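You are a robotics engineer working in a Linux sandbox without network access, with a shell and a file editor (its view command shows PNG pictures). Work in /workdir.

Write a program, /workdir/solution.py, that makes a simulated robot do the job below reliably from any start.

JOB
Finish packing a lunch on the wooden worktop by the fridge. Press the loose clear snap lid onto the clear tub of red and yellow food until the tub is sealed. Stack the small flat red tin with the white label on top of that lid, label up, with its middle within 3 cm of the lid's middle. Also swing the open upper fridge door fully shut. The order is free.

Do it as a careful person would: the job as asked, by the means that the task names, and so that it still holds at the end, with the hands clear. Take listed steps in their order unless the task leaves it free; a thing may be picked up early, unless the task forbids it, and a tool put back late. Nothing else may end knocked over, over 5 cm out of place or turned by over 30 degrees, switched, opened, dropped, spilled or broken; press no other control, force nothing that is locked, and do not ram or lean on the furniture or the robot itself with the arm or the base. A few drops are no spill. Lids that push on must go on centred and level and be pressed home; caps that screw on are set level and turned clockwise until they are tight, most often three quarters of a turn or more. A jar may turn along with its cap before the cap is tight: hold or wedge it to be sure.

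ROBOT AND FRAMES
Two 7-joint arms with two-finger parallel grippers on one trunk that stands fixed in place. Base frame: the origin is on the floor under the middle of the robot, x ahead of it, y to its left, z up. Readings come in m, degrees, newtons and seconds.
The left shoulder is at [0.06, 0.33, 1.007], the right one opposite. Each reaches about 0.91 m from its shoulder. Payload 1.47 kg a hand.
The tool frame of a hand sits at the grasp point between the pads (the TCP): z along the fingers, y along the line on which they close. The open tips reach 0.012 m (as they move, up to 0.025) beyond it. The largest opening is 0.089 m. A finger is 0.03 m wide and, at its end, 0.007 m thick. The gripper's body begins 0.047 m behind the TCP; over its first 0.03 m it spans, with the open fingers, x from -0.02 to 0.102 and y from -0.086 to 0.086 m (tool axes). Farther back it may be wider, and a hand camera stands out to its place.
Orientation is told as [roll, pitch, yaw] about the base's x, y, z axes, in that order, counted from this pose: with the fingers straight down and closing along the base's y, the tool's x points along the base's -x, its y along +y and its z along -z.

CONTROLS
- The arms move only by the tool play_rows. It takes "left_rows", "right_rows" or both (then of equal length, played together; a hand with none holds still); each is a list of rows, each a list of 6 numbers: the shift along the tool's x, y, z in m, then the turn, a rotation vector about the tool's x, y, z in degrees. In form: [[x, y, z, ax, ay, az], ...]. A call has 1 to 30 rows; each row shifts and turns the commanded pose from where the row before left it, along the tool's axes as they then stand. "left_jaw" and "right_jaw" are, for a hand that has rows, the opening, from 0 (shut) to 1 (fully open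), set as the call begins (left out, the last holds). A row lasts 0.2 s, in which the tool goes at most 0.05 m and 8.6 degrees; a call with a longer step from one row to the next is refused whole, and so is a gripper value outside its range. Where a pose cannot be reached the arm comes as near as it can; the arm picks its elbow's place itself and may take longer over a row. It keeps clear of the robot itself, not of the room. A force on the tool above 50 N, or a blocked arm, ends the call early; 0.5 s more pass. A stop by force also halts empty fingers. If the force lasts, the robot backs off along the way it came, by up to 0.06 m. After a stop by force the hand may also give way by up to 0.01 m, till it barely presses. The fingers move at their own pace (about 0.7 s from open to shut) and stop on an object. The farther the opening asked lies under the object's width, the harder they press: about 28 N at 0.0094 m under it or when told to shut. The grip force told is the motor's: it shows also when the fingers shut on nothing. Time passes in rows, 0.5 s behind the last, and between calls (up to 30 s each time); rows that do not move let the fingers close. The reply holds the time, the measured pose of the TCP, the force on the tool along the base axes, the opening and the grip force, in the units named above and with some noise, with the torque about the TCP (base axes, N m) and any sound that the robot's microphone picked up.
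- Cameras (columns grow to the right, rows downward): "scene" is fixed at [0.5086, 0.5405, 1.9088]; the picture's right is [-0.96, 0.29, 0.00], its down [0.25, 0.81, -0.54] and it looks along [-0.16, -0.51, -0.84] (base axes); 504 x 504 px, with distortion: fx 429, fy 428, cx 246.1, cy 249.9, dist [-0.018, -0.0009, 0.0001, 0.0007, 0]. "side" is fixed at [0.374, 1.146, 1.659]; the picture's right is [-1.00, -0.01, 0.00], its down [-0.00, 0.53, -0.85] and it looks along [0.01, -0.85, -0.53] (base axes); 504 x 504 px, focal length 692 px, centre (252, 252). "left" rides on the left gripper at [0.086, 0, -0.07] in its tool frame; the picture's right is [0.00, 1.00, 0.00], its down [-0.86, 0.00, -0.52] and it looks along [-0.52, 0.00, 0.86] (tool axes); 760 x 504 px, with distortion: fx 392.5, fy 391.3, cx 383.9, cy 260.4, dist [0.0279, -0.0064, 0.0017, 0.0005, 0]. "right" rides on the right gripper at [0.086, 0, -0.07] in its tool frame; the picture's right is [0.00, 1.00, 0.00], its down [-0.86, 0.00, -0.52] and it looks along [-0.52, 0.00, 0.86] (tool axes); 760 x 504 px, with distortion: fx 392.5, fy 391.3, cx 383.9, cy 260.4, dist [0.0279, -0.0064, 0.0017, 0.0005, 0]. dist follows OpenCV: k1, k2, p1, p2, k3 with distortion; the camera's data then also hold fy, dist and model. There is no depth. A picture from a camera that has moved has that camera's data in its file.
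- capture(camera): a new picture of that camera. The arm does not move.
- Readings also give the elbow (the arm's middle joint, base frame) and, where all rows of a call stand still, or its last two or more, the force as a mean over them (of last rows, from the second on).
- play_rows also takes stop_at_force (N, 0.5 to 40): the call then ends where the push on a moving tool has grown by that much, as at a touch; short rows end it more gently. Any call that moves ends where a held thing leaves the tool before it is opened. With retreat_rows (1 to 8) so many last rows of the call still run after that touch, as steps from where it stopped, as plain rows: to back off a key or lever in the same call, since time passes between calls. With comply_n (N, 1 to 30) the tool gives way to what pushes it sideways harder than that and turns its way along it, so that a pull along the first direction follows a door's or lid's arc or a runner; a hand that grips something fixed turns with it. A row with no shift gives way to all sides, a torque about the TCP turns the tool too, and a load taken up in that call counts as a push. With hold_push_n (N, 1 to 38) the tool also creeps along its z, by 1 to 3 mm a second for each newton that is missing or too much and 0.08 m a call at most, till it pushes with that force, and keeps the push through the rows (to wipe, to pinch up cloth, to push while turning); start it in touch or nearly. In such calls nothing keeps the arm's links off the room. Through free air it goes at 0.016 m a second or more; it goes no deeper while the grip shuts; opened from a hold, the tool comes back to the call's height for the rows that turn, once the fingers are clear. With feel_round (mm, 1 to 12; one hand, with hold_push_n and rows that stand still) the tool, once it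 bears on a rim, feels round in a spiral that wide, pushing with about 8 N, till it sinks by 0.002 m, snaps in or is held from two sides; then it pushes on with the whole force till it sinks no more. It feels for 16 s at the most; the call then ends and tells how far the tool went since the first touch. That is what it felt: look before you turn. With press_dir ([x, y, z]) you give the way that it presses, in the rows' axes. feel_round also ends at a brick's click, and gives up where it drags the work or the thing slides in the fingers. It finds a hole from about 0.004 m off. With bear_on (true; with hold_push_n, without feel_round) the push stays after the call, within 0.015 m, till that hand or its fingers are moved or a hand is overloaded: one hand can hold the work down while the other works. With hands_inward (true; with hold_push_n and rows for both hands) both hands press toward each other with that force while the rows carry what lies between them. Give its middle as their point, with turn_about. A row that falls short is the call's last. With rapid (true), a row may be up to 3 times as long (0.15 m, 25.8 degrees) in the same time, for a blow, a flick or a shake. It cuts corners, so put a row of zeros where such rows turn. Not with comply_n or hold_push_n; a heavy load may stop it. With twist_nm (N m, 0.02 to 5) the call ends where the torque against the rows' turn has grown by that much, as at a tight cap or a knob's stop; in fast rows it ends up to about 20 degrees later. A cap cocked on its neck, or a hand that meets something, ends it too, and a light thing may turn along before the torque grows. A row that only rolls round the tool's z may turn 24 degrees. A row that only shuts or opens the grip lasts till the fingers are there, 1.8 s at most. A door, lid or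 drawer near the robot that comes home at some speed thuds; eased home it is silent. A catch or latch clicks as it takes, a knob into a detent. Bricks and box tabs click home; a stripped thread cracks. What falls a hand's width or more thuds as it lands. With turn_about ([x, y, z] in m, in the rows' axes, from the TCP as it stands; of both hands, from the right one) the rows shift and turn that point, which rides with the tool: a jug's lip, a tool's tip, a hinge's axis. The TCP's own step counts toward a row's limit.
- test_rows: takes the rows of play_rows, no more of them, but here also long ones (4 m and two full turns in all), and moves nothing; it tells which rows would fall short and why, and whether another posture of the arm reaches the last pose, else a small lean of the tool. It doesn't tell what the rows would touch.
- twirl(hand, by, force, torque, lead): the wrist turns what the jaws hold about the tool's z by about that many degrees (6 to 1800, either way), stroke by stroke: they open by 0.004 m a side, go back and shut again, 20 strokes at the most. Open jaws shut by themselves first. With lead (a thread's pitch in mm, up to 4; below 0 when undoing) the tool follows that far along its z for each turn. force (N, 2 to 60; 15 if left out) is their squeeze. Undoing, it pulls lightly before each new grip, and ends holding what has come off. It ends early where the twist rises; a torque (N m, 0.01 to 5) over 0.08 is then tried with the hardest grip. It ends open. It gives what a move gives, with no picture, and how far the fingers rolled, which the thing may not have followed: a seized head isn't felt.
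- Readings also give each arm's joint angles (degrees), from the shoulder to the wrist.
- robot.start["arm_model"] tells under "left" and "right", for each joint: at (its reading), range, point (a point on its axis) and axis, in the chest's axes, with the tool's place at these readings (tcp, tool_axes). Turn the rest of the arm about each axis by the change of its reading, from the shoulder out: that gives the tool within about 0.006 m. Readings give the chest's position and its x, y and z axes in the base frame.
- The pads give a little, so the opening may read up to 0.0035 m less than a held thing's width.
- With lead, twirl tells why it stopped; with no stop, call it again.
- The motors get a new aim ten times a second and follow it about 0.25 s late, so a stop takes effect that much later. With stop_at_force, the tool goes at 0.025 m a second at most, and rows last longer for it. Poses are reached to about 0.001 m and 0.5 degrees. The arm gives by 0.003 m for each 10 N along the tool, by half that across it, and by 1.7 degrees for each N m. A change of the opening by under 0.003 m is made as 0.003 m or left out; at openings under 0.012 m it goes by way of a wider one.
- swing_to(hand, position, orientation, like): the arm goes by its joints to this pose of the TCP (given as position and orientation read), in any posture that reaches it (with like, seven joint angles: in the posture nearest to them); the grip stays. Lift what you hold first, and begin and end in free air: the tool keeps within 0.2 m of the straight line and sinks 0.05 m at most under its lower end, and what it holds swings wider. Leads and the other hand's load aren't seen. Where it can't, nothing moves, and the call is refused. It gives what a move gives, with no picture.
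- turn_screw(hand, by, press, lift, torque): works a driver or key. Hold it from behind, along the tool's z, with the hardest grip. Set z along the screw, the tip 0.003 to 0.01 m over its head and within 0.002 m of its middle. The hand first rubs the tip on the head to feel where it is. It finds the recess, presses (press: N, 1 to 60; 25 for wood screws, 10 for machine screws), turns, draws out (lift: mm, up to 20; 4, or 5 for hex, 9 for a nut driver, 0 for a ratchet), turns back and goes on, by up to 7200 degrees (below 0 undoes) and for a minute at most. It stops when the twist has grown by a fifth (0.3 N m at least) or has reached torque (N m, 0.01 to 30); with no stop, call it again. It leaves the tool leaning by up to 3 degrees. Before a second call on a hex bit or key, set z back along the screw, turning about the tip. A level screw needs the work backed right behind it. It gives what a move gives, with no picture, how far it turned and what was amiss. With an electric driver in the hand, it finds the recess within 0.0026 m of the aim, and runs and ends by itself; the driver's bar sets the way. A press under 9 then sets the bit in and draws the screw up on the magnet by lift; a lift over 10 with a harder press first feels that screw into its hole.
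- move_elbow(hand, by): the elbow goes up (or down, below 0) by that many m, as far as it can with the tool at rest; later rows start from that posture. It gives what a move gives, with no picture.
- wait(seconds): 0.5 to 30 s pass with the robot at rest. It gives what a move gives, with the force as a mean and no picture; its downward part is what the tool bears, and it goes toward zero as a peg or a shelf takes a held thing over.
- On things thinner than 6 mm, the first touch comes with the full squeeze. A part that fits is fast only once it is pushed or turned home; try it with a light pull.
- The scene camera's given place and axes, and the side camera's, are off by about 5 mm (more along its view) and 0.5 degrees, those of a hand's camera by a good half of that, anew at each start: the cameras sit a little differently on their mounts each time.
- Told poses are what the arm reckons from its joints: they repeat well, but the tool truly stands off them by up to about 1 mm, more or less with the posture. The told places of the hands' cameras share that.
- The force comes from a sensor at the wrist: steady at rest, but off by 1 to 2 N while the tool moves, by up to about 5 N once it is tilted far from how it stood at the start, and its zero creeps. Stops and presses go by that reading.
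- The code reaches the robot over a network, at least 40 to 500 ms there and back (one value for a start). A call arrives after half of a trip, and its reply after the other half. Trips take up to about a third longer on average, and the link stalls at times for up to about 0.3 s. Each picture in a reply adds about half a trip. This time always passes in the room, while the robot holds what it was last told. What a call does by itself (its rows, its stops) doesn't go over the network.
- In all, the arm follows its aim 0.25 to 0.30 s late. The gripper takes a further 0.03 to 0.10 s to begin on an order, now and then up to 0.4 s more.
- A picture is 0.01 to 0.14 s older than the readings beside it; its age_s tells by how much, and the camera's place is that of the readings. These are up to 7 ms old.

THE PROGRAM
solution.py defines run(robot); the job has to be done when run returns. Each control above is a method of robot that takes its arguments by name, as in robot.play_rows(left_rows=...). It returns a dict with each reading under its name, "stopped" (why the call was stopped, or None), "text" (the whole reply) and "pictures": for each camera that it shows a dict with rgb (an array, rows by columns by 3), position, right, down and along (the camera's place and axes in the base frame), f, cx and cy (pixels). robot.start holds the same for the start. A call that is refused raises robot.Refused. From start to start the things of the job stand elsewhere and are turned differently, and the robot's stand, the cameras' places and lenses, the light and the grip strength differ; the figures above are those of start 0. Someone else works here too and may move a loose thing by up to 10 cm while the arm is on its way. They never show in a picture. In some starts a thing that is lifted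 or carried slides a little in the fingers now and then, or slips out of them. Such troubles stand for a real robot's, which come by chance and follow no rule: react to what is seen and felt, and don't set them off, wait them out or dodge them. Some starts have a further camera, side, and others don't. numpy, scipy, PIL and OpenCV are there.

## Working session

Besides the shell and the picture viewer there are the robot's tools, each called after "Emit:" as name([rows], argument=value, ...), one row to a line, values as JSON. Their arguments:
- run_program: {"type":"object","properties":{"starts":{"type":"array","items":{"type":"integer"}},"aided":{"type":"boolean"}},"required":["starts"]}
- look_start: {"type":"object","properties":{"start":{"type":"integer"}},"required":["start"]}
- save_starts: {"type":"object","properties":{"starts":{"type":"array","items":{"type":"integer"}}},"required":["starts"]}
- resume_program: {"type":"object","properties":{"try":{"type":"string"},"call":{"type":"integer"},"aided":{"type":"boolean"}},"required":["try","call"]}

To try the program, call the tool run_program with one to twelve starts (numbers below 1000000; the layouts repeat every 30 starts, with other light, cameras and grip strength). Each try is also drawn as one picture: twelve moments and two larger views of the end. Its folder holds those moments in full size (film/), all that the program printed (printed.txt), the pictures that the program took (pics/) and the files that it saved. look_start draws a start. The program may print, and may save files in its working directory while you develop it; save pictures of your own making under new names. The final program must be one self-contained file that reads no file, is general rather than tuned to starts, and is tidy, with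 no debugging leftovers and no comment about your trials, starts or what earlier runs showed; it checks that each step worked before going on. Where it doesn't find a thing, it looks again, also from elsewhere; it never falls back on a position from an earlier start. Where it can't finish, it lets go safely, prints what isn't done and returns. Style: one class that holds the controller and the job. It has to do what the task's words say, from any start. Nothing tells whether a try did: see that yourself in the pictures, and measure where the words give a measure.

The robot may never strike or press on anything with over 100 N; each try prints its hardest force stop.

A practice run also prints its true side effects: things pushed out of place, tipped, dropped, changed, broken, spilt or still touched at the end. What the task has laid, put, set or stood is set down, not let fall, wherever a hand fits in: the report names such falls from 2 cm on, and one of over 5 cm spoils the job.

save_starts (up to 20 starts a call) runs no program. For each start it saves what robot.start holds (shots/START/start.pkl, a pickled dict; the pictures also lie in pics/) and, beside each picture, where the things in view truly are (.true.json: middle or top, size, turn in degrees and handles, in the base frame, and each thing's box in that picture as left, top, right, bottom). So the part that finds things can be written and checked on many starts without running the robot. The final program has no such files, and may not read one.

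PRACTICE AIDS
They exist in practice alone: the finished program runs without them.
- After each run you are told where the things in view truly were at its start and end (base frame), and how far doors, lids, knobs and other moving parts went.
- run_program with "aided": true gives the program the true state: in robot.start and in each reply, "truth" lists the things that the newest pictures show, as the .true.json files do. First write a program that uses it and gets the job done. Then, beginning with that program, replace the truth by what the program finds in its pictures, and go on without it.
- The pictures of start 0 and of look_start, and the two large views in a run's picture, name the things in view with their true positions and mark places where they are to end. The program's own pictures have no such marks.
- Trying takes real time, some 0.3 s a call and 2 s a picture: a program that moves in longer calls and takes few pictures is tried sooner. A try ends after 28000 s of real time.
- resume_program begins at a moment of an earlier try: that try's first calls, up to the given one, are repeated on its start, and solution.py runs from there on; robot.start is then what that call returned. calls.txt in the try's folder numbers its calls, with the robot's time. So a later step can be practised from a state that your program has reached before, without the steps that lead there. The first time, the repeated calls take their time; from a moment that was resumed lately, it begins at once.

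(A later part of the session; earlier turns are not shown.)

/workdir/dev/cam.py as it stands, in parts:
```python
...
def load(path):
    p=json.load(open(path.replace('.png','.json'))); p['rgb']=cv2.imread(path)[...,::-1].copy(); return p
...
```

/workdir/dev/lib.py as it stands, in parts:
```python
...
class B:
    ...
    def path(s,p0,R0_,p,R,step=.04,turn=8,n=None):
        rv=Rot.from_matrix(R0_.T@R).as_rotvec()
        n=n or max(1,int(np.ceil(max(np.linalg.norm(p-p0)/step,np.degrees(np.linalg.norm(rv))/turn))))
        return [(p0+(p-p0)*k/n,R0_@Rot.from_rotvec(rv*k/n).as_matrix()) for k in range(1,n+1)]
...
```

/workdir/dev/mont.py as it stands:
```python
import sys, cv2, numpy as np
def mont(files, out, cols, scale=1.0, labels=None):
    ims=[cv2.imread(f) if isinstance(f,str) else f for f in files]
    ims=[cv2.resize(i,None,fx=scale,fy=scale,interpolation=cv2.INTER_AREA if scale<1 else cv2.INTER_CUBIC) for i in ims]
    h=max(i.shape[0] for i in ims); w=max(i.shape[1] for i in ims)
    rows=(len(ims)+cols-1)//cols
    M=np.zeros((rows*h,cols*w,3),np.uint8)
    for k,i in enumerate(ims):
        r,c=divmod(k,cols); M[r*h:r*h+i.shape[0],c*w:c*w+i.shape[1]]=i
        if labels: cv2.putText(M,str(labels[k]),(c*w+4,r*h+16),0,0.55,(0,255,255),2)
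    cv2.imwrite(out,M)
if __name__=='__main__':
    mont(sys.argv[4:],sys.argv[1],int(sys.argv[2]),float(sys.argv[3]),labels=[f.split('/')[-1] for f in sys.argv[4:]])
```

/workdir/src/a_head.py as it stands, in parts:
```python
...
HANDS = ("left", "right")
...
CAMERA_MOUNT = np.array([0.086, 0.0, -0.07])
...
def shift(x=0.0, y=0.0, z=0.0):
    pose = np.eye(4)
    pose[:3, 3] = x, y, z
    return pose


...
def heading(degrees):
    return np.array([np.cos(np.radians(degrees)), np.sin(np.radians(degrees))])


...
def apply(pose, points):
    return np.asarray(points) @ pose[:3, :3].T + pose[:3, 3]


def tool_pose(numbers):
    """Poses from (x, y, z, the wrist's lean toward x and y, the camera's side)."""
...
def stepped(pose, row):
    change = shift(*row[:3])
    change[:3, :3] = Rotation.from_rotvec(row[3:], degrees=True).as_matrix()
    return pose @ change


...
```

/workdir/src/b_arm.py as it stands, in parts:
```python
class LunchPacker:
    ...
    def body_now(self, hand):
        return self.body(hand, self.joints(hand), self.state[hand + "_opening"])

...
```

Emit:
run_program(starts=[0,1,3,4,6,8,9,12,17,21,25,28], aided=true)

```text
start 0: the program ran to its end; ended at 53 s after 20 calls; force stops 0; side effects: none; picture: runs/017_start0/film.png
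truly, at the start (base frame, m): fridge door middle [0.669, -0.622, 1.262], turned to 35.0 degrees (shut 0.0, open 112.0); food tub middle [0.486, 0.165, 0.927], turned -132.0 degrees; tea tin middle [0.55, 0.073, 0.913], turned 70.0 degrees; lid middle [0.332, 0.332, 0.905], turned 45.0 degrees; caddy lid middle [0.732, 0.152, 0.968], turned 45.0 degrees; bin bag roll middle [0.605, 0.293, 0.922], turned 135.0 degrees
truly, at the end (base frame, m): fridge door middle [0.669, -0.622, 1.262], turned to 35.0 degrees (shut 0.0, open 112.0); food tub middle [0.486, 0.165, 0.927], turned -132.0 degrees; tea tin middle [0.55, 0.073, 0.913], turned 70.0 degrees; lid middle [0.332, 0.332, 0.905], turned 45.0 degrees; caddy lid middle [0.732, 0.152, 0.968], turned 45.0 degrees; tea bag caddy middle [0.732, 0.152, 0.931], turned 45.0 degrees; bin bag roll middle [0.605, 0.293, 0.922], turned 135.0 degrees
truly, parts that move: fridge door turns from 0 (shut) to 112 (open) degrees: 35 at the start, 35 to 35 on the way, 35 at the end
left True 11.8s [   0.45     0.224    1.197    1.346    1.483 -135.098] [  24.3   -8.3   -8.8   87.3    0.6  101.8 -119.5]
left True 11.3s [  0.522   0.245   1.203  -5.687   5.769 -44.707] [ 17.   -1.9  -9.   81.5   4.6  93.9 -36.2]
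left True 10.9s [  0.476   0.25    1.204 -14.072 -14.213  44.735] [ 14.3 -14.4   5.7  97.  -16.7  88.7  63.8]
left True 13.7s [  0.306   0.306   1.031 -12.706 -12.75   45.1  ] [ 18.7 -56.9   1.5 152.2 -15.4  77.3  67.1]
left True 12.1s [  0.322   0.368   1.031  -4.411  17.246 -75.031] [ 53.1 -74.8 -44.5 141.6 -30.7  90.9 -46.8]
left True 15.8s [  0.475   0.202   1.054  -4.829  17.237 -74.969] [ 88.2 -41.7 -60.2 121.2 -24.8  69.5 -37.5]
left True 13.2s [  0.46    0.139   1.053 -13.022 -12.437  45.221] [ 65.6 -12.4 -28.2 116.4 -24.7  73.4  90. ]
left True 14.8s [  0.523   0.046   1.037 -12.516 -12.516  45.   ] [ 63.6  11.4 -27.9  95.  -12.8  72.6  84.9]

start 1: the program ran to its end; ended at 55 s after 20 calls; force stops 0; side effects: none; picture: runs/017_start1/film.png
truly, at the start (base frame, m): fridge door middle [0.704, -0.657, 1.262], turned to 35.0 degrees (shut 0.0, open 112.0); food tub middle [0.498, 0.137, 0.927], turned 105.0 degrees; tea tin middle [0.697, 0.056, 0.913], turned 13.0 degrees; lid middle [0.368, 0.297, 0.905], turned 45.0 degrees
truly, at the end (base frame, m): fridge door middle [0.704, -0.657, 1.262], turned to 35.0 degrees (shut 0.0, open 112.0); food tub middle [0.498, 0.137, 0.927], turned 105.0 degrees; tea tin middle [0.697, 0.056, 0.913], turned 13.0 degrees; lid middle [0.368, 0.297, 0.905], turned 45.0 degrees; caddy lid middle [0.788, 0.187, 0.968], turned 45.0 degrees; tea bag caddy middle [0.788, 0.187, 0.931], turned 45.0 degrees; bin bag roll middle [0.661, 0.329, 0.922], turned 135.0 degrees
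truly, parts that move: fridge door turns from 0 (shut) to 112 (open) degrees: 35 at the start, 35 to 35 on the way, 35 at the end
left True 12.9s [   0.484    0.187    1.198    1.553    1.275 -134.903] [  28.4    1.   -11.    77.     1.9  103.1 -117.1]
left True 14.0s [  0.556   0.209   1.203  -5.627   5.686 -45.3  ] [ 24.8   7.1 -15.1  71.2   6.5  95.4 -34.4]
left True 15.6s [  0.511   0.214   1.204 -14.002 -13.859  45.265] [ 31.3  -5.5  -6.6  87.7 -19.   90.5  68.5]
left True 18.0s [  0.344   0.271   1.03  -13.079 -12.942  44.7  ] [ 34.4 -45.6  -6.8 146.5 -23.4  74.9  79.5]
left True 12.5s [  0.358   0.333   1.03   -4.647  17.493 -74.816] [ 64.6 -72.9 -47.8 139.4 -34.7  87.2 -38.9]
left True 13.7s [  0.489   0.173   1.052  -4.5    17.429 -75.216] [ 99.9 -45.1 -65.3 117.5 -30.9  70.8 -31. ]
left True 12.1s [  0.471   0.11    1.052 -12.756 -12.701  45.184] [ 81.5  -7.6 -42.2 110.9 -24.   74.3  91.2]
left True 15.2s [  0.661   0.021   1.034 -16.931 -16.727  44.879] [ 54.9  45.1 -40.1  53.4   4.8  80.7  70.7]

start 3: the program ran to its end; ended at 52 s after 20 calls; force stops 0; side effects: none; picture: runs/017_start3/film.png
truly, at the start (base frame, m): fridge door middle [0.634, -0.587, 1.262], turned to 35.0 degrees (shut 0.0, open 112.0); food tub middle [0.473, 0.319, 0.927], turned -136.0 degrees; tea tin middle [0.588, 0.229, 0.913], turned 178.0 degrees; lid middle [0.297, 0.368, 0.905], turned 45.0 degrees; caddy lid middle [0.697, 0.279, 0.968], turned 45.0 degrees; bin bag roll middle [0.569, 0.421, 0.922], turned 135.0 degrees; tea bag caddy middle [0.697, 0.279, 0.931], turned 45.0 degrees
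truly, at the end (base frame, m): fridge door middle [0.634, -0.587, 1.262], turned to 35.0 degrees (shut 0.0, open 112.0); food tub middle [0.473, 0.319, 0.927], turned -136.0 degrees; tea tin middle [0.588, 0.229, 0.913], turned 178.0 degrees; lid middle [0.297, 0.368, 0.905], turned 45.0 degrees; caddy lid middle [0.697, 0.279, 0.968], turned 45.0 degrees; tea bag caddy middle [0.697, 0.279, 0.931], turned 45.0 degrees; bin bag roll middle [0.569, 0.421, 0.922], turned 135.0 degrees; utensil unit top drawer middle [0.469, 0.381, 0.767], slid to 0.0 (shut 0.0, open 0.384)
truly, parts that move: fridge door turns from 0 (shut) to 112 (open) degrees: 35 at the start, 35 to 35 on the way, 35 at the end; utensil unit top drawer slides from 0 (shut) to 384 (open) mm: 0 at the start, 0 to 0 on the way, 0 at the end
left True 12.6s [   0.414    0.259    1.198    1.417    1.412 -135.1  ] [  50.3  -19.4  -29.6   94.6   -7.8  103.1 -114.7]
left True 11.9s [  0.486   0.281   1.202  -5.393   5.355 -44.8  ] [ 34.3 -10.7 -25.9  89.6  -0.1  93.9 -36.3]
left True 13.7s [  0.439   0.284   1.204 -14.265 -13.734  44.748] [ 23.2 -23.3  -3.7 104.7 -19.1  89.5  63.1]
left True 18.1s [  0.272   0.341   1.031 -12.967 -12.913  45.184] [ 23.6 -68.3  -4.9 155.8 -21.3  85.2  67.1]
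left True 9.9s [  0.287   0.404   1.03   -4.833  17.547 -74.6  ] [ 58.2 -91.9 -42.5 140.9 -37.3 105.9 -40.4]
left True 15.1s [  0.463   0.354   1.052  -4.743  17.157 -75.169] [ 86.5 -70.8 -57.9 118.3 -45.5  92.7 -37.9]
left True 10.0s [  0.447   0.293   1.052 -12.441 -12.873  45.047] [ 63.2 -34.1 -37.7 128.9 -38.4  77.4  83. ]
left True 15.3s [  0.562   0.202   1.039 -12.828 -12.629  45.168] [ 70.8   1.7 -50.5 107.  -16.5  65.1  71.6]

start 4: the program ran to its end; ended at 54 s after 21 calls; force stops 0; side effects: none; picture: runs/017_start4/film.png
truly, at the start (base frame, m): fridge door middle [0.634, -0.587, 1.262], turned to 35.0 degrees (shut 0.0, open 112.0); food tub middle [0.46, 0.239, 0.927], turned 124.0 degrees; tea tin middle [0.607, 0.129, 0.913], turned -45.0 degrees; lid middle [0.297, 0.368, 0.905], turned 45.0 degrees; bin bag roll middle [0.586, 0.345, 0.922], turned 135.0 degrees; caddy lid middle [0.713, 0.203, 0.968], turned 45.0 degrees; tea bag caddy middle [0.713, 0.203, 0.931], turned 45.0 degrees
truly, at the end (base frame, m): fridge door middle [0.634, -0.587, 1.262], turned to 35.0 degrees (shut 0.0, open 112.0); food tub middle [0.46, 0.239, 0.927], turned 124.0 degrees; tea tin middle [0.607, 0.129, 0.913], turned -45.0 degrees; lid middle [0.297, 0.368, 0.905], turned 45.0 degrees; caddy lid middle [0.713, 0.203, 0.968], turned 45.0 degrees; tea bag caddy middle [0.713, 0.203, 0.931], turned 45.0 degrees; bin bag roll middle [0.586, 0.345, 0.922], turned 135.0 degrees; utensil unit top drawer middle [0.469, 0.381, 0.767], slid to 0.0 (shut 0.0, open 0.384)
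truly, parts that move: fridge door turns from 0 (shut) to 112 (open) degrees: 35 at the start, 35 to 35 on the way, 35 at the end; utensil unit top drawer slides from 0 (shut) to 384 (open) mm: 0 at the start, 0 to 0 on the way, 0 at the end
right True 3.7s [   0.27   -0.3     1.17   -0.1    -0.1  -179.9 ] [  63.4  -54.5  -22.1  118.5  -19.4  112.6 -137.7]
left True 12.8s [   0.414    0.259    1.198    1.199    1.487 -134.897] [  42.1  -18.5  -23.9   95.1   -5.7  102.4 -116.7]
left True 10.6s [  0.485   0.28    1.203  -5.628   5.545 -45.293] [ 27.7 -10.6 -20.3  90.    1.1  93.6 -37.6]
left True 12.3s [  0.441   0.284   1.204 -13.642 -14.075  45.335] [ 18.  -22.3  -0.1 103.9 -17.5  89.5  62. ]
left True 17.0s [  0.27    0.344   1.031 -12.915 -12.682  44.784] [ 18.8 -68.8  -2.8 156.2 -18.6  84.1  63. ]
left True 12.6s [  0.287   0.404   1.03   -4.752  17.465 -75.084] [ 55.1 -88.9 -43.  141.2 -35.7 103.7 -43.7]
left True 21.2s [  0.451   0.274   1.051  -4.727  17.369 -75.084] [ 86.4 -61.3 -57.2 124.2 -38.3  82.  -33.2]
left True 12.5s [  0.433   0.213   1.053 -12.772 -12.683  44.8  ] [ 63.2 -26.4 -29.3 126.6 -31.4  76.   88.6]
left True 17.6s [  0.582   0.103   1.037 -12.611 -12.844  45.216] [ 59.3  15.8 -34.   91.5  -8.9  70.   74.6]

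start 6: the program ran to its end; ended at 62 s after 22 calls; force stops 0; side effects: none; picture: runs/017_start6/film.png
truly, at the start (base frame, m): fridge door middle [0.669, -0.622, 1.262], turned to 35.0 degrees (shut 0.0, open 112.0); food tub middle [0.489, 0.239, 0.927], turned -149.0 degrees; tea tin middle [0.588, -0.014, 0.913], turned 121.0 degrees; lid middle [0.332, 0.332, 0.905], turned 45.0 degrees; caddy lid middle [0.73, 0.246, 0.968], turned 45.0 degrees
truly, at the end (base frame, m): fridge door middle [0.669, -0.622, 1.262], turned to 35.0 degrees (shut 0.0, open 112.0); food tub middle [0.489, 0.239, 0.927], turned -149.0 degrees; tea tin middle [0.588, -0.014, 0.913], turned 121.0 degrees; lid middle [0.332, 0.332, 0.905], turned 45.0 degrees; caddy lid middle [0.73, 0.246, 0.968], turned 45.0 degrees; tea bag caddy middle [0.73, 0.246, 0.931], turned 45.0 degrees; bin bag roll middle [0.603, 0.387, 0.922], turned 135.0 degrees
truly, parts that move: fridge door turns from 0 (shut) to 112 (open) degrees: 35 at the start, 35 to 35 on the way, 35 at the end
right True 16.0s [  0.27   -0.3     1.171   0.1    -0.2   180.   ] [  57.2  -52.5  -20.4  118.6  -17.1  111.1 -141.9]
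left True 14.5s [   0.45     0.223    1.198    1.204    1.341 -135.098] [  25.    -8.4   -9.3   87.3    0.2  101.7 -119.3]
left True 16.0s [  0.521   0.246   1.204  -5.412   5.478 -44.607] [ 17.5  -1.7  -9.5  81.2   4.4  94.3 -36. ]
left True 15.3s [  0.475   0.25    1.204 -14.455 -13.968  44.565] [ 14.5 -15.    5.5  97.6 -16.6  88.2  63.6]
left True 18.7s [  0.305   0.305   1.031 -12.728 -12.728  45.   ] [ 19.  -56.8   1.4 152.2 -15.4  77.3  67.3]
left True 12.8s [  0.322   0.368   1.031  -4.633  17.29  -75.   ] [ 53.2 -75.2 -44.5 141.8 -30.9  90.9 -46.6]
left True 19.7s [  0.481   0.275   1.054  -4.607  17.193 -75.   ] [ 83.6 -47.9 -61.6 119.6 -28.7  75.3 -42.9]
left True 12.6s [  0.462   0.213   1.052 -12.587 -12.587  45.   ] [ 57.1 -19.9 -27.5 122.8 -27.7  72.3  83.5]
left True 7.7s [  0.561  -0.04    1.04  -12.872 -12.584  44.968] [ 59.2  31.3 -24.6  67.3  -5.4  81.3  83.7]

start 8: the program ran to its end; ended at 46 s after 18 calls; force stops 0; side effects: none; picture: runs/017_start8/film.png
truly, at the start (base frame, m): fridge door middle [0.704, -0.657, 1.262], turned to 35.0 degrees (shut 0.0, open 112.0); food tub middle [0.537, 0.201, 0.927], turned 107.0 degrees; tea tin middle [0.617, -0.053, 0.913], turned -7.0 degrees; lid middle [0.368, 0.297, 0.905], turned 45.0 degrees; bin bag roll middle [0.654, 0.271, 0.922], turned 135.0 degrees
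truly, at the end (base frame, m): fridge door middle [0.704, -0.657, 1.262], turned to 35.0 degrees (shut 0.0, open 112.0); food tub middle [0.537, 0.201, 0.927], turned 107.0 degrees; tea tin middle [0.617, -0.053, 0.913], turned -7.0 degrees; lid middle [0.368, 0.297, 0.905], turned 45.0 degrees; bin bag roll middle [0.654, 0.271, 0.922], turned 135.0 degrees; caddy lid middle [0.781, 0.13, 0.968], turned 45.0 degrees; tea bag caddy middle [0.781, 0.13, 0.931], turned 45.0 degrees
truly, parts that move: fridge door turns from 0 (shut) to 112 (open) degrees: 35 at the start, 35 to 35 on the way, 35 at the end
left True 14.3s [   0.484    0.188    1.198    1.341    1.204 -134.902] [  23.1    0.7   -5.6   77.4    1.7  102.8 -117. ]
left True 10.7s [  0.556   0.208   1.204  -5.695   6.041 -45.315] [ 20.1   7.   -9.9  71.1   6.2  95.3 -34.1]
left True 11.5s [  0.511   0.214   1.203 -13.904 -14.382  44.871] [ 26.8  -5.2  -2.3  87.6 -19.   90.6  68. ]
left True 14.9s [  0.342   0.27    1.03  -12.623 -12.411  45.453] [ 30.  -45.4  -3.6 146.5 -20.2  74.2  77.6]
left True 10.7s [  0.359   0.333   1.031  -4.679  17.071 -74.984] [ 61.6 -69.5 -47.1 139.6 -32.2  85.1 -41.7]
left True 12.9s [  0.528   0.237   1.054  -4.715  17.475 -74.9  ] [ 98.  -43.4 -71.4 111.  -28.8  72.9 -41.5]
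left True 10.9s [  0.51    0.175   1.053 -12.941 -12.797  44.984] [ 76.6  -8.9 -46.4 111.8 -25.4  71.2  82.9]
left False 0.6s [  0.51    0.175   1.053 -12.941 -12.797  44.984] [ 76.6  -8.9 -46.4 111.8 -25.4  71.2  82.9]

start 9: the program ran to its end; ended at 54 s after 21 calls; force stops 0; side effects: none; picture: runs/017_start9/film.png
truly, at the start (base frame, m): fridge door middle [0.669, -0.622, 1.262], turned to 35.0 degrees (shut 0.0, open 112.0); food tub middle [0.477, 0.204, 0.927], turned 112.0 degrees; tea tin middle [0.608, 0.008, 0.913], turned 163.0 degrees; lid middle [0.332, 0.332, 0.905], turned 45.0 degrees; caddy lid middle [0.746, 0.166, 0.968], turned 45.0 degrees; bin bag roll middle [0.619, 0.308, 0.922], turned 135.0 degrees; tea bag caddy middle [0.746, 0.166, 0.931], turned 45.0 degrees
truly, at the end (base frame, m): fridge door middle [0.669, -0.622, 1.262], turned to 35.0 degrees (shut 0.0, open 112.0); food tub middle [0.477, 0.204, 0.927], turned 112.0 degrees; tea tin middle [0.608, 0.008, 0.913], turned 163.0 degrees; lid middle [0.332, 0.332, 0.905], turned 45.0 degrees; caddy lid middle [0.746, 0.166, 0.968], turned 45.0 degrees; tea bag caddy middle [0.746, 0.166, 0.931], turned 45.0 degrees; bin bag roll middle [0.619, 0.308, 0.922], turned 135.0 degrees
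truly, parts that move: fridge door turns from 0 (shut) to 112 (open) degrees: 35 at the start, 35 to 35 on the way, 35 at the end
right True 4.1s [  0.27  -0.3    1.17  -0.    -0.   180.  ] [  63.5  -54.3  -22.2  118.3  -19.4  112.7 -137.6]
left True 13.4s [   0.45     0.223    1.198    1.344    1.344 -135.   ] [   4.3   -8.2    8.7   87.     3.   102.1 -121.4]
left True 11.9s [  0.521   0.246   1.203  -5.454   5.718 -44.914] [ -1.   -1.8   8.5  81.5   5.2  94.1 -36.7]
left True 12.4s [  0.476   0.25    1.204 -14.213 -14.213  45.   ] [ -4.4 -15.7  20.2  97.4 -12.   87.4  60.2]
left True 6.1s [  0.307   0.306   1.03  -12.656 -12.8    45.016] [  2.7 -58.4  11.8 152.7  -4.8  74.7  55.7]
left True 15.1s [  0.322   0.368   1.031  -4.747  17.57  -75.184] [ 38.3 -63.3 -40.4 143.3 -19.7  83.3 -60.2]
left True 16.0s [  0.467   0.24    1.053  -4.778  17.562 -75.084] [ 63.5 -29.9 -48.9 124.2  -7.3  66.6 -56. ]
left True 13.4s [  0.451   0.178   1.052 -12.39  -13.208  44.996] [ 41.3 -15.9  -9.5 121.5 -21.5  71.9  83.4]
left True 18.8s [  0.582  -0.018   1.04  -12.851 -12.464  45.053] [ 43.6  29.8  -5.1  66.9 -15.5  81.5  86.4]

start 12: the program ran to its end; ended at 56 s after 20 calls; force stops 0; side effects: none; picture: runs/017_start12/film.png
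truly, at the start (base frame, m): fridge door middle [0.704, -0.657, 1.262], turned to 35.0 degrees (shut 0.0, open 112.0); food tub middle [0.541, 0.23, 0.927], turned 76.0 degrees; tea tin middle [0.689, 0.046, 0.913], turned 99.0 degrees; lid middle [0.368, 0.297, 0.905], turned 45.0 degrees
truly, at the end (base frame, m): fridge door middle [0.704, -0.657, 1.262], turned to 35.0 degrees (shut 0.0, open 112.0); food tub middle [0.541, 0.23, 0.927], turned 76.0 degrees; tea tin middle [0.689, 0.046, 0.913], turned 99.0 degrees; lid middle [0.368, 0.297, 0.905], turned 45.0 degrees; caddy lid middle [0.838, 0.187, 0.968], turned 45.0 degrees; tea bag caddy middle [0.838, 0.187, 0.931], turned 45.0 degrees; bin bag roll middle [0.711, 0.329, 0.922], turned 135.0 degrees
truly, parts that move: fridge door turns from 0 (shut) to 112 (open) degrees: 35 at the start, 35 to 35 on the way, 35 at the end
left True 13.7s [   0.485    0.188    1.198    1.202    1.202 -135.   ] [  23.3    0.7   -5.8   77.4    1.6  102.7 -117.1]
left True 11.3s [  0.556   0.209   1.203  -5.404   5.912 -44.728] [ 20.3   7.4 -10.2  70.5   6.2  95.9 -33.6]
left True 11.0s [  0.511   0.214   1.204 -13.927 -14.216  45.035] [ 26.8  -5.3  -2.5  87.6 -18.9  90.5  68. ]
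left True 16.7s [  0.342   0.27    1.03  -13.136 -12.462  45.02 ] [ 30.  -45.9  -3.7 147.  -20.6  73.7  77.2]
left True 11.2s [  0.359   0.333   1.032  -4.517  17.217 -75.3  ] [ 61.7 -69.3 -47.2 139.3 -32.   85.2 -42.1]
left True 14.4s [  0.532   0.267   1.051  -4.482  17.539 -74.748] [ 96.7 -46.  -72.  109.9 -30.6  75.2 -43.3]
left True 11.7s [  0.514   0.203   1.053 -12.68  -12.493  44.884] [ 74.8 -11.3 -47.3 113.3 -26.8  70.8  80.7]
left True 15.3s [  0.654   0.011   1.033 -16.916 -16.743  45.158] [ 56.1  45.2 -40.3  53.2   4.8  81.3  71.9]

start 17: the program ran to its end; ended at 59 s after 20 calls; force stops 0; side effects: none; picture: runs/017_start17/film.png
truly, at the start (base frame, m): fridge door middle [0.669, -0.622, 1.262], turned to 35.0 degrees (shut 0.0, open 112.0); food tub middle [0.516, 0.242, 0.927], turned -150.0 degrees; tea tin middle [0.635, 0.024, 0.913], turned 81.0 degrees; lid middle [0.332, 0.332, 0.905], turned 45.0 degrees
truly, at the end (base frame, m): fridge door middle [0.669, -0.622, 1.262], turned to 35.0 degrees (shut 0.0, open 112.0); food tub middle [0.516, 0.242, 0.927], turned -150.0 degrees; tea tin middle [0.635, 0.024, 0.913], turned 81.0 degrees; lid middle [0.332, 0.332, 0.905], turned 45.0 degrees; caddy lid middle [0.748, 0.228, 0.968], turned 45.0 degrees; tea bag caddy middle [0.748, 0.228, 0.931], turned 45.0 degrees; bin bag roll middle [0.621, 0.369, 0.922], turned 135.0 degrees
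truly, parts that move: fridge door turns from 0 (shut) to 112 (open) degrees: 35 at the start, 35 to 35 on the way, 35 at the end
left True 13.4s [   0.45     0.224    1.198    1.27     1.558 -134.897] [  29.9   -8.4  -13.7   87.1   -0.2  101.8 -118.6]
left True 13.1s [  0.521   0.244   1.203  -5.426   5.322 -45.193] [ 22.1  -1.8 -13.6  81.3   4.1  94.2 -36.2]
left True 12.6s [  0.476   0.25    1.204 -14.36  -13.786  45.212] [ 18.8 -14.7   1.9  97.3 -17.4  88.7  65. ]
left True 16.8s [  0.305   0.305   1.032 -12.563 -12.751  45.116] [ 22.6 -56.6  -1.  151.8 -17.8  78.3  69.7]
left True 12.1s [  0.323   0.368   1.03   -4.406  17.35  -75.131] [ 56.1 -77.6 -45.1 141.4 -32.8  92.7 -44.2]
left True 19.1s [  0.506   0.279   1.053  -4.825  17.342 -75.068] [ 91.4 -51.4 -66.1 114.8 -34.1  77.6 -40.9]
left True 12.5s [  0.489   0.216   1.052 -12.727 -12.871  45.016] [ 67.5 -16.9 -38.9 118.5 -29.5  72.1  83. ]
left True 16.4s [  0.609  -0.001   1.039 -12.655 -12.942  45.032] [ 58.7  36.9 -35.7  62.4   3.   81.4  74.4]

start 21: the program ran to its end; ended at 56 s after 20 calls; force stops 0; side effects: none; picture: runs/017_start21/film.png
truly, at the start (base frame, m): fridge door middle [0.669, -0.622, 1.262], turned to 35.0 degrees (shut 0.0, open 112.0); food tub middle [0.487, 0.221, 0.927], turned 45.0 degrees; tea tin middle [0.658, 0.044, 0.913], turned 39.0 degrees; lid middle [0.332, 0.332, 0.905], turned 45.0 degrees
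truly, at the end (base frame, m): fridge door middle [0.669, -0.622, 1.262], turned to 35.0 degrees (shut 0.0, open 112.0); food tub middle [0.487, 0.221, 0.927], turned 45.0 degrees; tea tin middle [0.658, 0.044, 0.913], turned 39.0 degrees; lid middle [0.332, 0.332, 0.905], turned 45.0 degrees; caddy lid middle [0.755, 0.22, 0.968], turned 45.0 degrees; tea bag caddy middle [0.755, 0.22, 0.931], turned 45.0 degrees; bin bag roll middle [0.628, 0.362, 0.922], turned 135.0 degrees
truly, parts that move: fridge door turns from 0 (shut) to 112 (open) degrees: 35 at the start, 35 to 35 on the way, 35 at the end
left True 16.8s [   0.45     0.223    1.198    1.338    1.631 -134.796] [  18.    -8.    -3.4   87.     1.4  101.9 -119.9]
left True 13.1s [  0.521   0.245   1.203  -5.486   5.544 -45.3  ] [ 11.5  -1.8  -3.5  81.4   4.6  94.1 -36.7]
left True 13.0s [  0.476   0.25    1.204 -14.474 -14.235  45.064] [  8.6 -14.9  10.2  97.4 -15.4  88.1  63.1]
left True 15.6s [  0.306   0.305   1.031 -12.585 -12.729  45.016] [ 13.  -57.    5.1 152.3 -11.7  76.2  63.2]
left True 11.9s [  0.322   0.368   1.031  -4.493  17.431 -74.932] [ 48.3 -70.8 -43.7 142.2 -27.2  88.1 -51.1]
left True 14.0s [  0.478   0.256   1.053  -4.777  17.044 -74.969] [ 78.9 -40.3 -59.5 121.2 -21.3  70.8 -46.8]
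left True 11.6s [  0.461   0.196   1.053 -12.616 -12.416  45.169] [ 53.2 -17.5 -22.5 121.6 -25.1  72.   83.9]
left True 14.1s [  0.632   0.018   1.039 -12.848 -12.749  45.084] [ 46.6  36.2 -20.   59.2  -6.   81.7  76.5]

start 25: the program ran to its end; ended at 55 s after 20 calls; force stops 0; side effects: none; picture: runs/017_start25/film.png
truly, at the start (base frame, m): fridge door middle [0.669, -0.622, 1.262], turned to 35.0 degrees (shut 0.0, open 112.0); food tub middle [0.484, 0.223, 0.927], turned 45.0 degrees; tea tin middle [0.522, 0.076, 0.913], turned -52.0 degrees; lid middle [0.332, 0.332, 0.905], turned 45.0 degrees
truly, at the end (base frame, m): fridge door middle [0.669, -0.622, 1.262], turned to 35.0 degrees (shut 0.0, open 112.0); food tub middle [0.484, 0.223, 0.927], turned 45.0 degrees; tea tin middle [0.522, 0.076, 0.913], turned -52.0 degrees; lid middle [0.332, 0.332, 0.905], turned 45.0 degrees; caddy lid middle [0.753, 0.223, 0.968], turned 45.0 degrees; tea bag caddy middle [0.753, 0.223, 0.931], turned 45.0 degrees; bin bag roll middle [0.626, 0.364, 0.922], turned 135.0 degrees
truly, parts that move: fridge door turns from 0 (shut) to 112 (open) degrees: 35 at the start, 35 to 35 on the way, 35 at the end
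left True 15.6s [   0.45     0.223    1.199    1.483    1.346 -134.902] [  16.7   -7.9   -2.1   86.7    1.4  102.2 -120. ]
left True 11.5s [  0.522   0.246   1.203  -5.799   5.657 -44.993] [ 10.1  -2.   -2.3  81.8   4.7  93.7 -36.6]
left True 11.3s [  0.476   0.249   1.204 -13.811 -13.907  44.917] [  7.2 -14.5  11.2  96.8 -14.7  88.5  62.4]
left True 17.4s [  0.306   0.305   1.03  -12.843 -12.896  44.816] [ 11.9 -57.2   5.9 152.5 -11.1  75.7  62.2]
left True 10.3s [  0.322   0.369   1.031  -4.839  17.545 -74.884] [ 47.1 -70.3 -43.5 142.5 -26.5  87.4 -52. ]
left True 14.0s [  0.475   0.259   1.052  -4.715  17.475 -74.9  ] [ 77.7 -40.7 -58.9 122.  -20.9  70.7 -47.2]
left True 11.8s [  0.458   0.196   1.052 -12.797 -12.941  45.016] [ 50.3 -17.7 -19.7 122.4 -24.9  71.7  83.7]
left True 13.6s [  0.496   0.051   1.039 -12.466 -12.566  44.916] [ 53.3   5.9 -13.9 100.2 -17.   73.2  89.2]

start 28: the program ran to its end; ended at 59 s after 21 calls; force stops 0; side effects: none; picture: runs/017_start28/film.png
truly, at the start (base frame, m): fridge door middle [0.669, -0.622, 1.262], turned to 35.0 degrees (shut 0.0, open 112.0); food tub middle [0.506, 0.237, 0.927], turned -107.0 degrees; tea tin middle [0.656, 0.071, 0.913], turned -148.0 degrees; lid middle [0.332, 0.332, 0.905], turned 45.0 degrees; caddy lid middle [0.74, 0.236, 0.968], turned 45.0 degrees; bin bag roll middle [0.613, 0.378, 0.922], turned 135.0 degrees
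truly, at the end (base frame, m): fridge door middle [0.669, -0.622, 1.262], turned to 35.0 degrees (shut 0.0, open 112.0); food tub middle [0.506, 0.237, 0.927], turned -107.0 degrees; tea tin middle [0.656, 0.071, 0.913], turned -148.0 degrees; lid middle [0.332, 0.332, 0.905], turned 45.0 degrees; caddy lid middle [0.74, 0.236, 0.968], turned 45.0 degrees; tea bag caddy middle [0.74, 0.236, 0.931], turned 45.0 degrees; bin bag roll middle [0.613, 0.378, 0.922], turned 135.0 degrees; utensil unit top drawer middle [0.505, 0.346, 0.767], slid to 0.0 (shut 0.0, open 0.384)
truly, parts that move: fridge door turns from 0 (shut) to 112 (open) degrees: 35 at the start, 35 to 35 on the way, 35 at the end; utensil unit top drawer slides from 0 (shut) to 384 (open) mm: 0 at the start, 0 to 0 on the way, 0 at the end
right True 4.2s [  0.27  -0.3    1.17  -0.1   -0.   180.  ] [  61.1  -53.7  -21.4  118.6  -18.6  112.  -139.1]
left True 15.5s [   0.45     0.223    1.198    1.271    1.275 -134.9  ] [  27.3   -8.2  -11.3   86.9    0.   102.  -118.8]
left True 13.6s [  0.521   0.246   1.204  -5.656   6.082 -45.022] [ 19.6  -2.2 -11.7  81.9   4.8  93.8 -36.5]
left True 12.8s [  0.476   0.249   1.204 -13.996 -14.429  45.053] [ 16.9 -14.2   3.8  96.8 -17.5  89.2  64.7]
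left True 17.0s [  0.306   0.306   1.03  -12.776 -12.821  45.1  ] [ 20.9 -56.7   0.  152.1 -16.9  77.5  68.7]
left True 11.5s [  0.323   0.368   1.03   -4.364  17.465 -75.048] [ 55.  -76.4 -45.1 141.4 -32.   91.9 -45.3]
left True 16.2s [  0.495   0.273   1.054  -4.727  17.369 -75.084] [ 88.4 -49.5 -64.3 117.1 -31.5  76.2 -41.4]
left True 9.6s [  0.48    0.211   1.053 -12.92  -12.677  45.068] [ 62.5 -17.5 -33.4 120.  -28.5  71.7  83.4]
left True 13.2s [  0.629   0.045   1.038 -12.727 -12.871  45.016] [ 55.2  33.4 -34.6  67.9   1.1  77.6  71. ]
```

```bash
cd /workdir; cat > dev/data.py <<'EOF'
import pickle,glob,numpy as np,cv2,sys
sys.path.insert(0,'/workdir/dev')
from mont import mont
def loadall(pat='runs/017_start*'):
    D={}
    for f in glob.glob(pat+'/data.pkl'): D[int(f.split('start')[1].split('/')[0])]=pickle.load(open(f,'rb'))
    return dict(sorted(D.items()))
def src(*parts):
    return ''.join(open(f).read() for f in sorted(glob.glob('/workdir/src/*.py')))
EOF
python3 - <<'EOF'
import sys; sys.path.insert(0,'dev')
from data import *
D=loadall()
d=D[4]
mont([p['rgb'][...,::-1] for p in d['log']][:4]+[p['rgb'][...,::-1] for p in d['log']][5:],'v/a.png',3,.66)
EOF
```

```text
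(no output)
```

View /workdir/v/a.png

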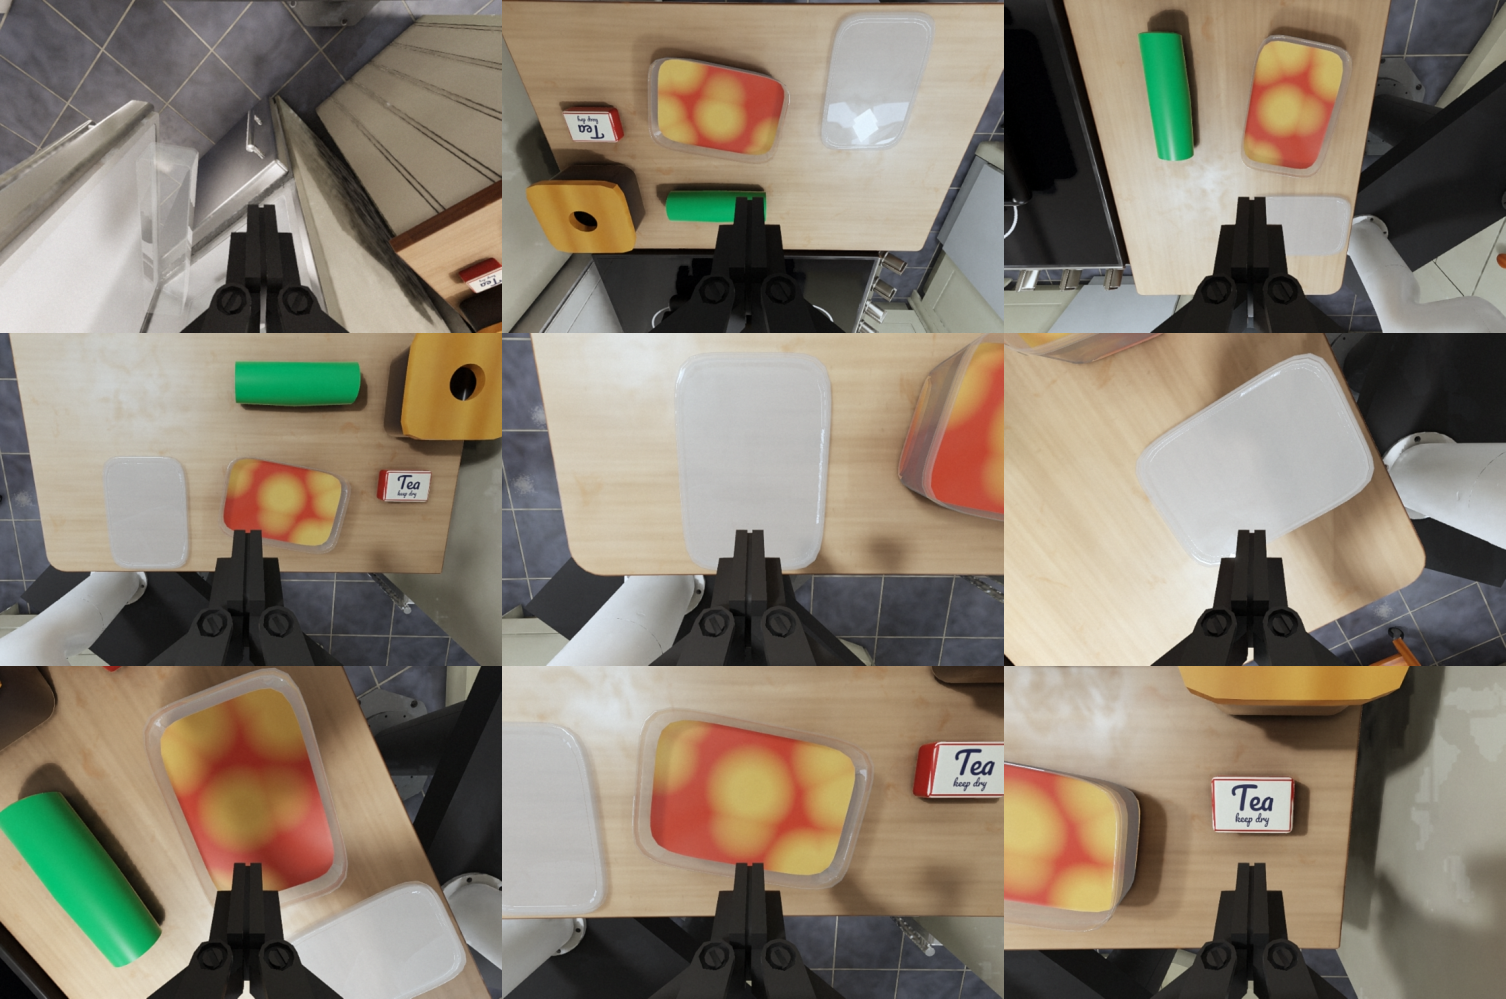

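```bash
cd /workdir; python3 - <<'EOF'
import sys; sys.path.insert(0,'dev')
from data import *
D=loadall()
mont([d['log'][1+k%3]['rgb'][...,::-1] for k,d in enumerate(D.values())],'v/a.png',3,.62,list(D))
EOF
```

```text
(no output)
```

View /workdir/v/a.png

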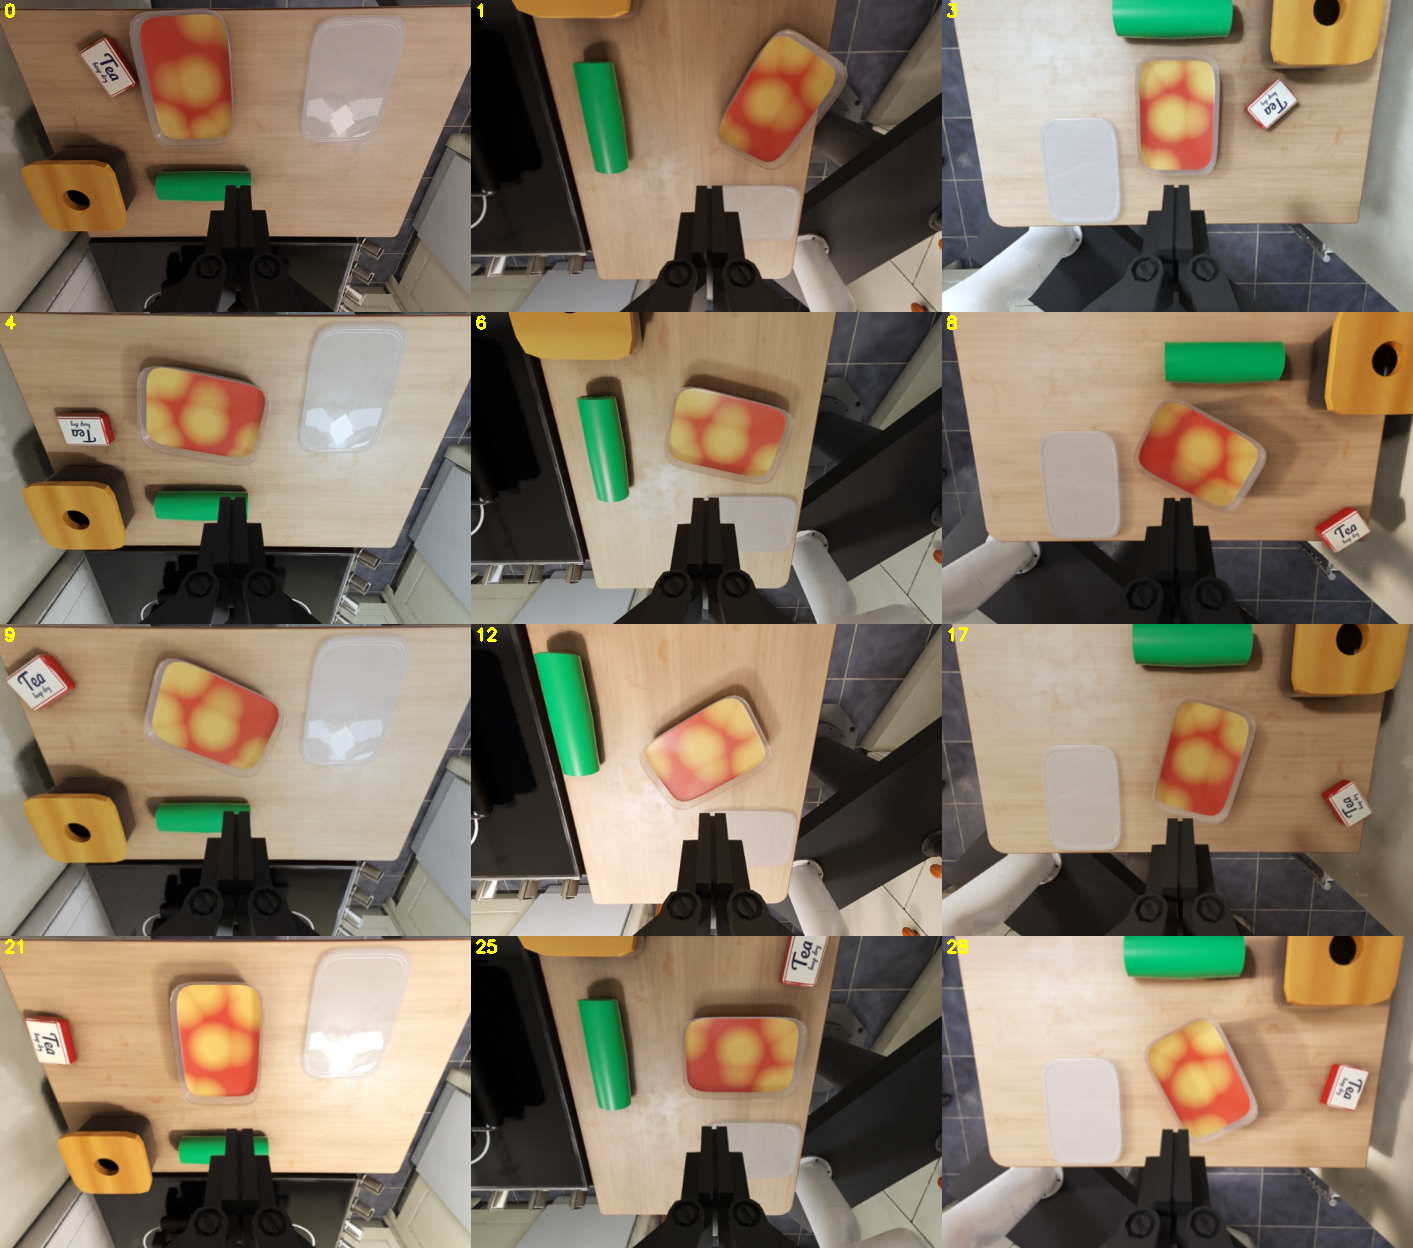

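```bash
cd /workdir; cat > src/c_cam.py <<'EOF'
    # ------------------------------------------------------------- cameras

    def camera_pose(self, picture, mount=None):
        """Where a picture was taken from, with the camera's mount corrected."""
        pose = shift(*picture["position"])
        pose[:3, :3] = np.array([picture["right"], picture["down"], picture["along"]]).T
        return stepped(pose, self.mount[picture["camera"]] if mount is None else mount)

    @staticmethod
    def lens(picture):
        matrix = np.array([[picture["f"], 0, picture["cx"]],
                           [0, picture.get("fy", picture["f"]), picture["cy"]], [0, 0, 1.0]])
        return matrix, np.array(picture.get("dist", [0] * 5), float)

    def project(self, picture, points):
        """The pixels (column, row) of points; far outside for those out of view."""
        local = apply(np.linalg.inv(self.camera_pose(picture)), points)
        x, y = np.moveaxis(local[..., :2] / np.maximum(local[..., 2:], 1e-3), -1, 0)
        matrix, (k1, k2, p1, p2, k3) = self.lens(picture)
        square = np.minimum(x * x + y * y, 3.0)
        radial = 1 + square * (k1 + square * (k2 + square * k3))
        bent = np.stack([x * radial + 2 * p1 * x * y + p2 * (square + 2 * x * x),
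                         y * radial + 2 * p2 * x * y + p1 * (square + 2 * y * y)], -1)
        pixels = bent * np.diag(matrix)[:2] + matrix[:2, 2]
        pixels[local[..., 2] < 0.01] = -1e4
        return np.clip(pixels, -1e4, 1e4)

    def sample(self, picture, layer, points):
        """A layer's values where points appear; NaN where they are hidden."""
        where = np.moveaxis(self.project(picture, points), -1, 0)[::-1]
        values = map_coordinates(layer, where, order=1)
        return np.where(map_coordinates(picture["clear"], where, order=0) > 0, values, np.nan)

    def prepare(self, camera, picture):
        """Adds to a picture where the robot hides the view, and its log colours."""
        picture = dict(picture, camera=camera)
        clear = np.zeros(picture["rgb"].shape[:2], np.uint8)
        clear[3:-3, 3:-3] = 1
        inverse = np.linalg.inv(self.camera_pose(picture))
        for hand in HANDS:
            body = self.body_now(hand)
            if hand == camera:
                body = body[self.arms[hand]["link"].size:][::-1]
                body = np.r_[body, self.body_now(hand)[:np.sum(self.arms[hand]["link"] <= 4)]]
            for (column, row), depth, radius in zip(self.project(picture, body[:, :3]),
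                                                    apply(inverse, body[:, :3])[:, 2], body[:, 3]):
                if depth > 0.03:
                    cv2.circle(clear, (int(column), int(row)), int(picture["f"] * radius / depth) + 3, 0, -1)
        picture["clear"] = clear
        picture["log"] = np.log(cv2.GaussianBlur(picture["rgb"].astype(np.float32), (0, 0), 0.7) + 10)
        return picture

    def capture(self, camera):
        return self.prepare(camera, self.robot.capture(camera=camera)["pictures"][camera])

    def viewpoint(self, spot, side, distance, slant):
        """The tool pose whose camera stands on one side of a spot and looks at it.

        `slant` is the angle of the line of sight from the vertical; the spot
        appears above the picture's middle, clear of the fingers.
        """
        pose = tool_pose([0, 0, 0, *((slant - 24) * heading(side)), side])
        sight = np.r_[np.sin(np.radians(slant)) * heading(side), np.cos(np.radians(slant))]
        return shift(*(spot + distance * sight - pose[:3, :3] @ CAMERA_MOUNT)) @ pose

EOF
cat >> dev/data.py <<'EOF'
def packer(G,d):
    class R: start=d['start']
    s=G['LunchPacker'](R); T=d['truth']; piv=T['fridge door']['pivot']
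    s.worktop=G['flat'](piv[0],piv[1],.9,45)@G['shift'](-G['HINGE'][0],-G['HINGE'][1]); pics=[]
    for p in d['log']:
        for h in ('left','right'): s.state[h+'_joint angles']=p['joints'][h]; s.state[h+'_opening']=p['opening'][h]
        pics.append(s.prepare(p['camera'],p))
    return s,pics
EOF
python3 - <<'EOF'
import sys; sys.path.insert(0,'dev')
from data import *
G={}; exec(src(),G); globals().update({k:v for k,v in G.items() if k[0]!='_'})
D=loadall(); ims=[]
for st,k in ((21,1),(12,2),(3,3),(6,4)):
    s,pics=packer(G,D[st]); p=pics[k]
    g=np.stack(np.meshgrid(np.linspace(.02,.39,20),np.linspace(.02,.63,30),[0]),-1).reshape(-1,3)
    wood=np.array([np.nanmedian(s.sample(p,p['log'][...,c],apply(s.worktop,g))) for c in range(3)])
    d=p['log']-wood; print(st,np.exp(wood)-10)
    im=p['rgb'][...,::-1].copy(); im[p['clear']==0,0]=200
    f=lambda x,k: cv2.cvtColor(np.clip(128+k*x,0,255).astype(np.uint8),cv2.COLOR_GRAY2BGR)
    ims+=[im,f(d[...,0]-d[...,2],250),f(d[...,0]-d[...,1],200)]
mont(ims,'v/a.png',3,.62)
EOF
```

```text
21 [234.44502 193.86115 144.19617]
12 [219.42331 188.8366  151.67258]
3 [202.43628 180.85007 149.06448]
6 [189.78375 154.37288 111.53825]
```

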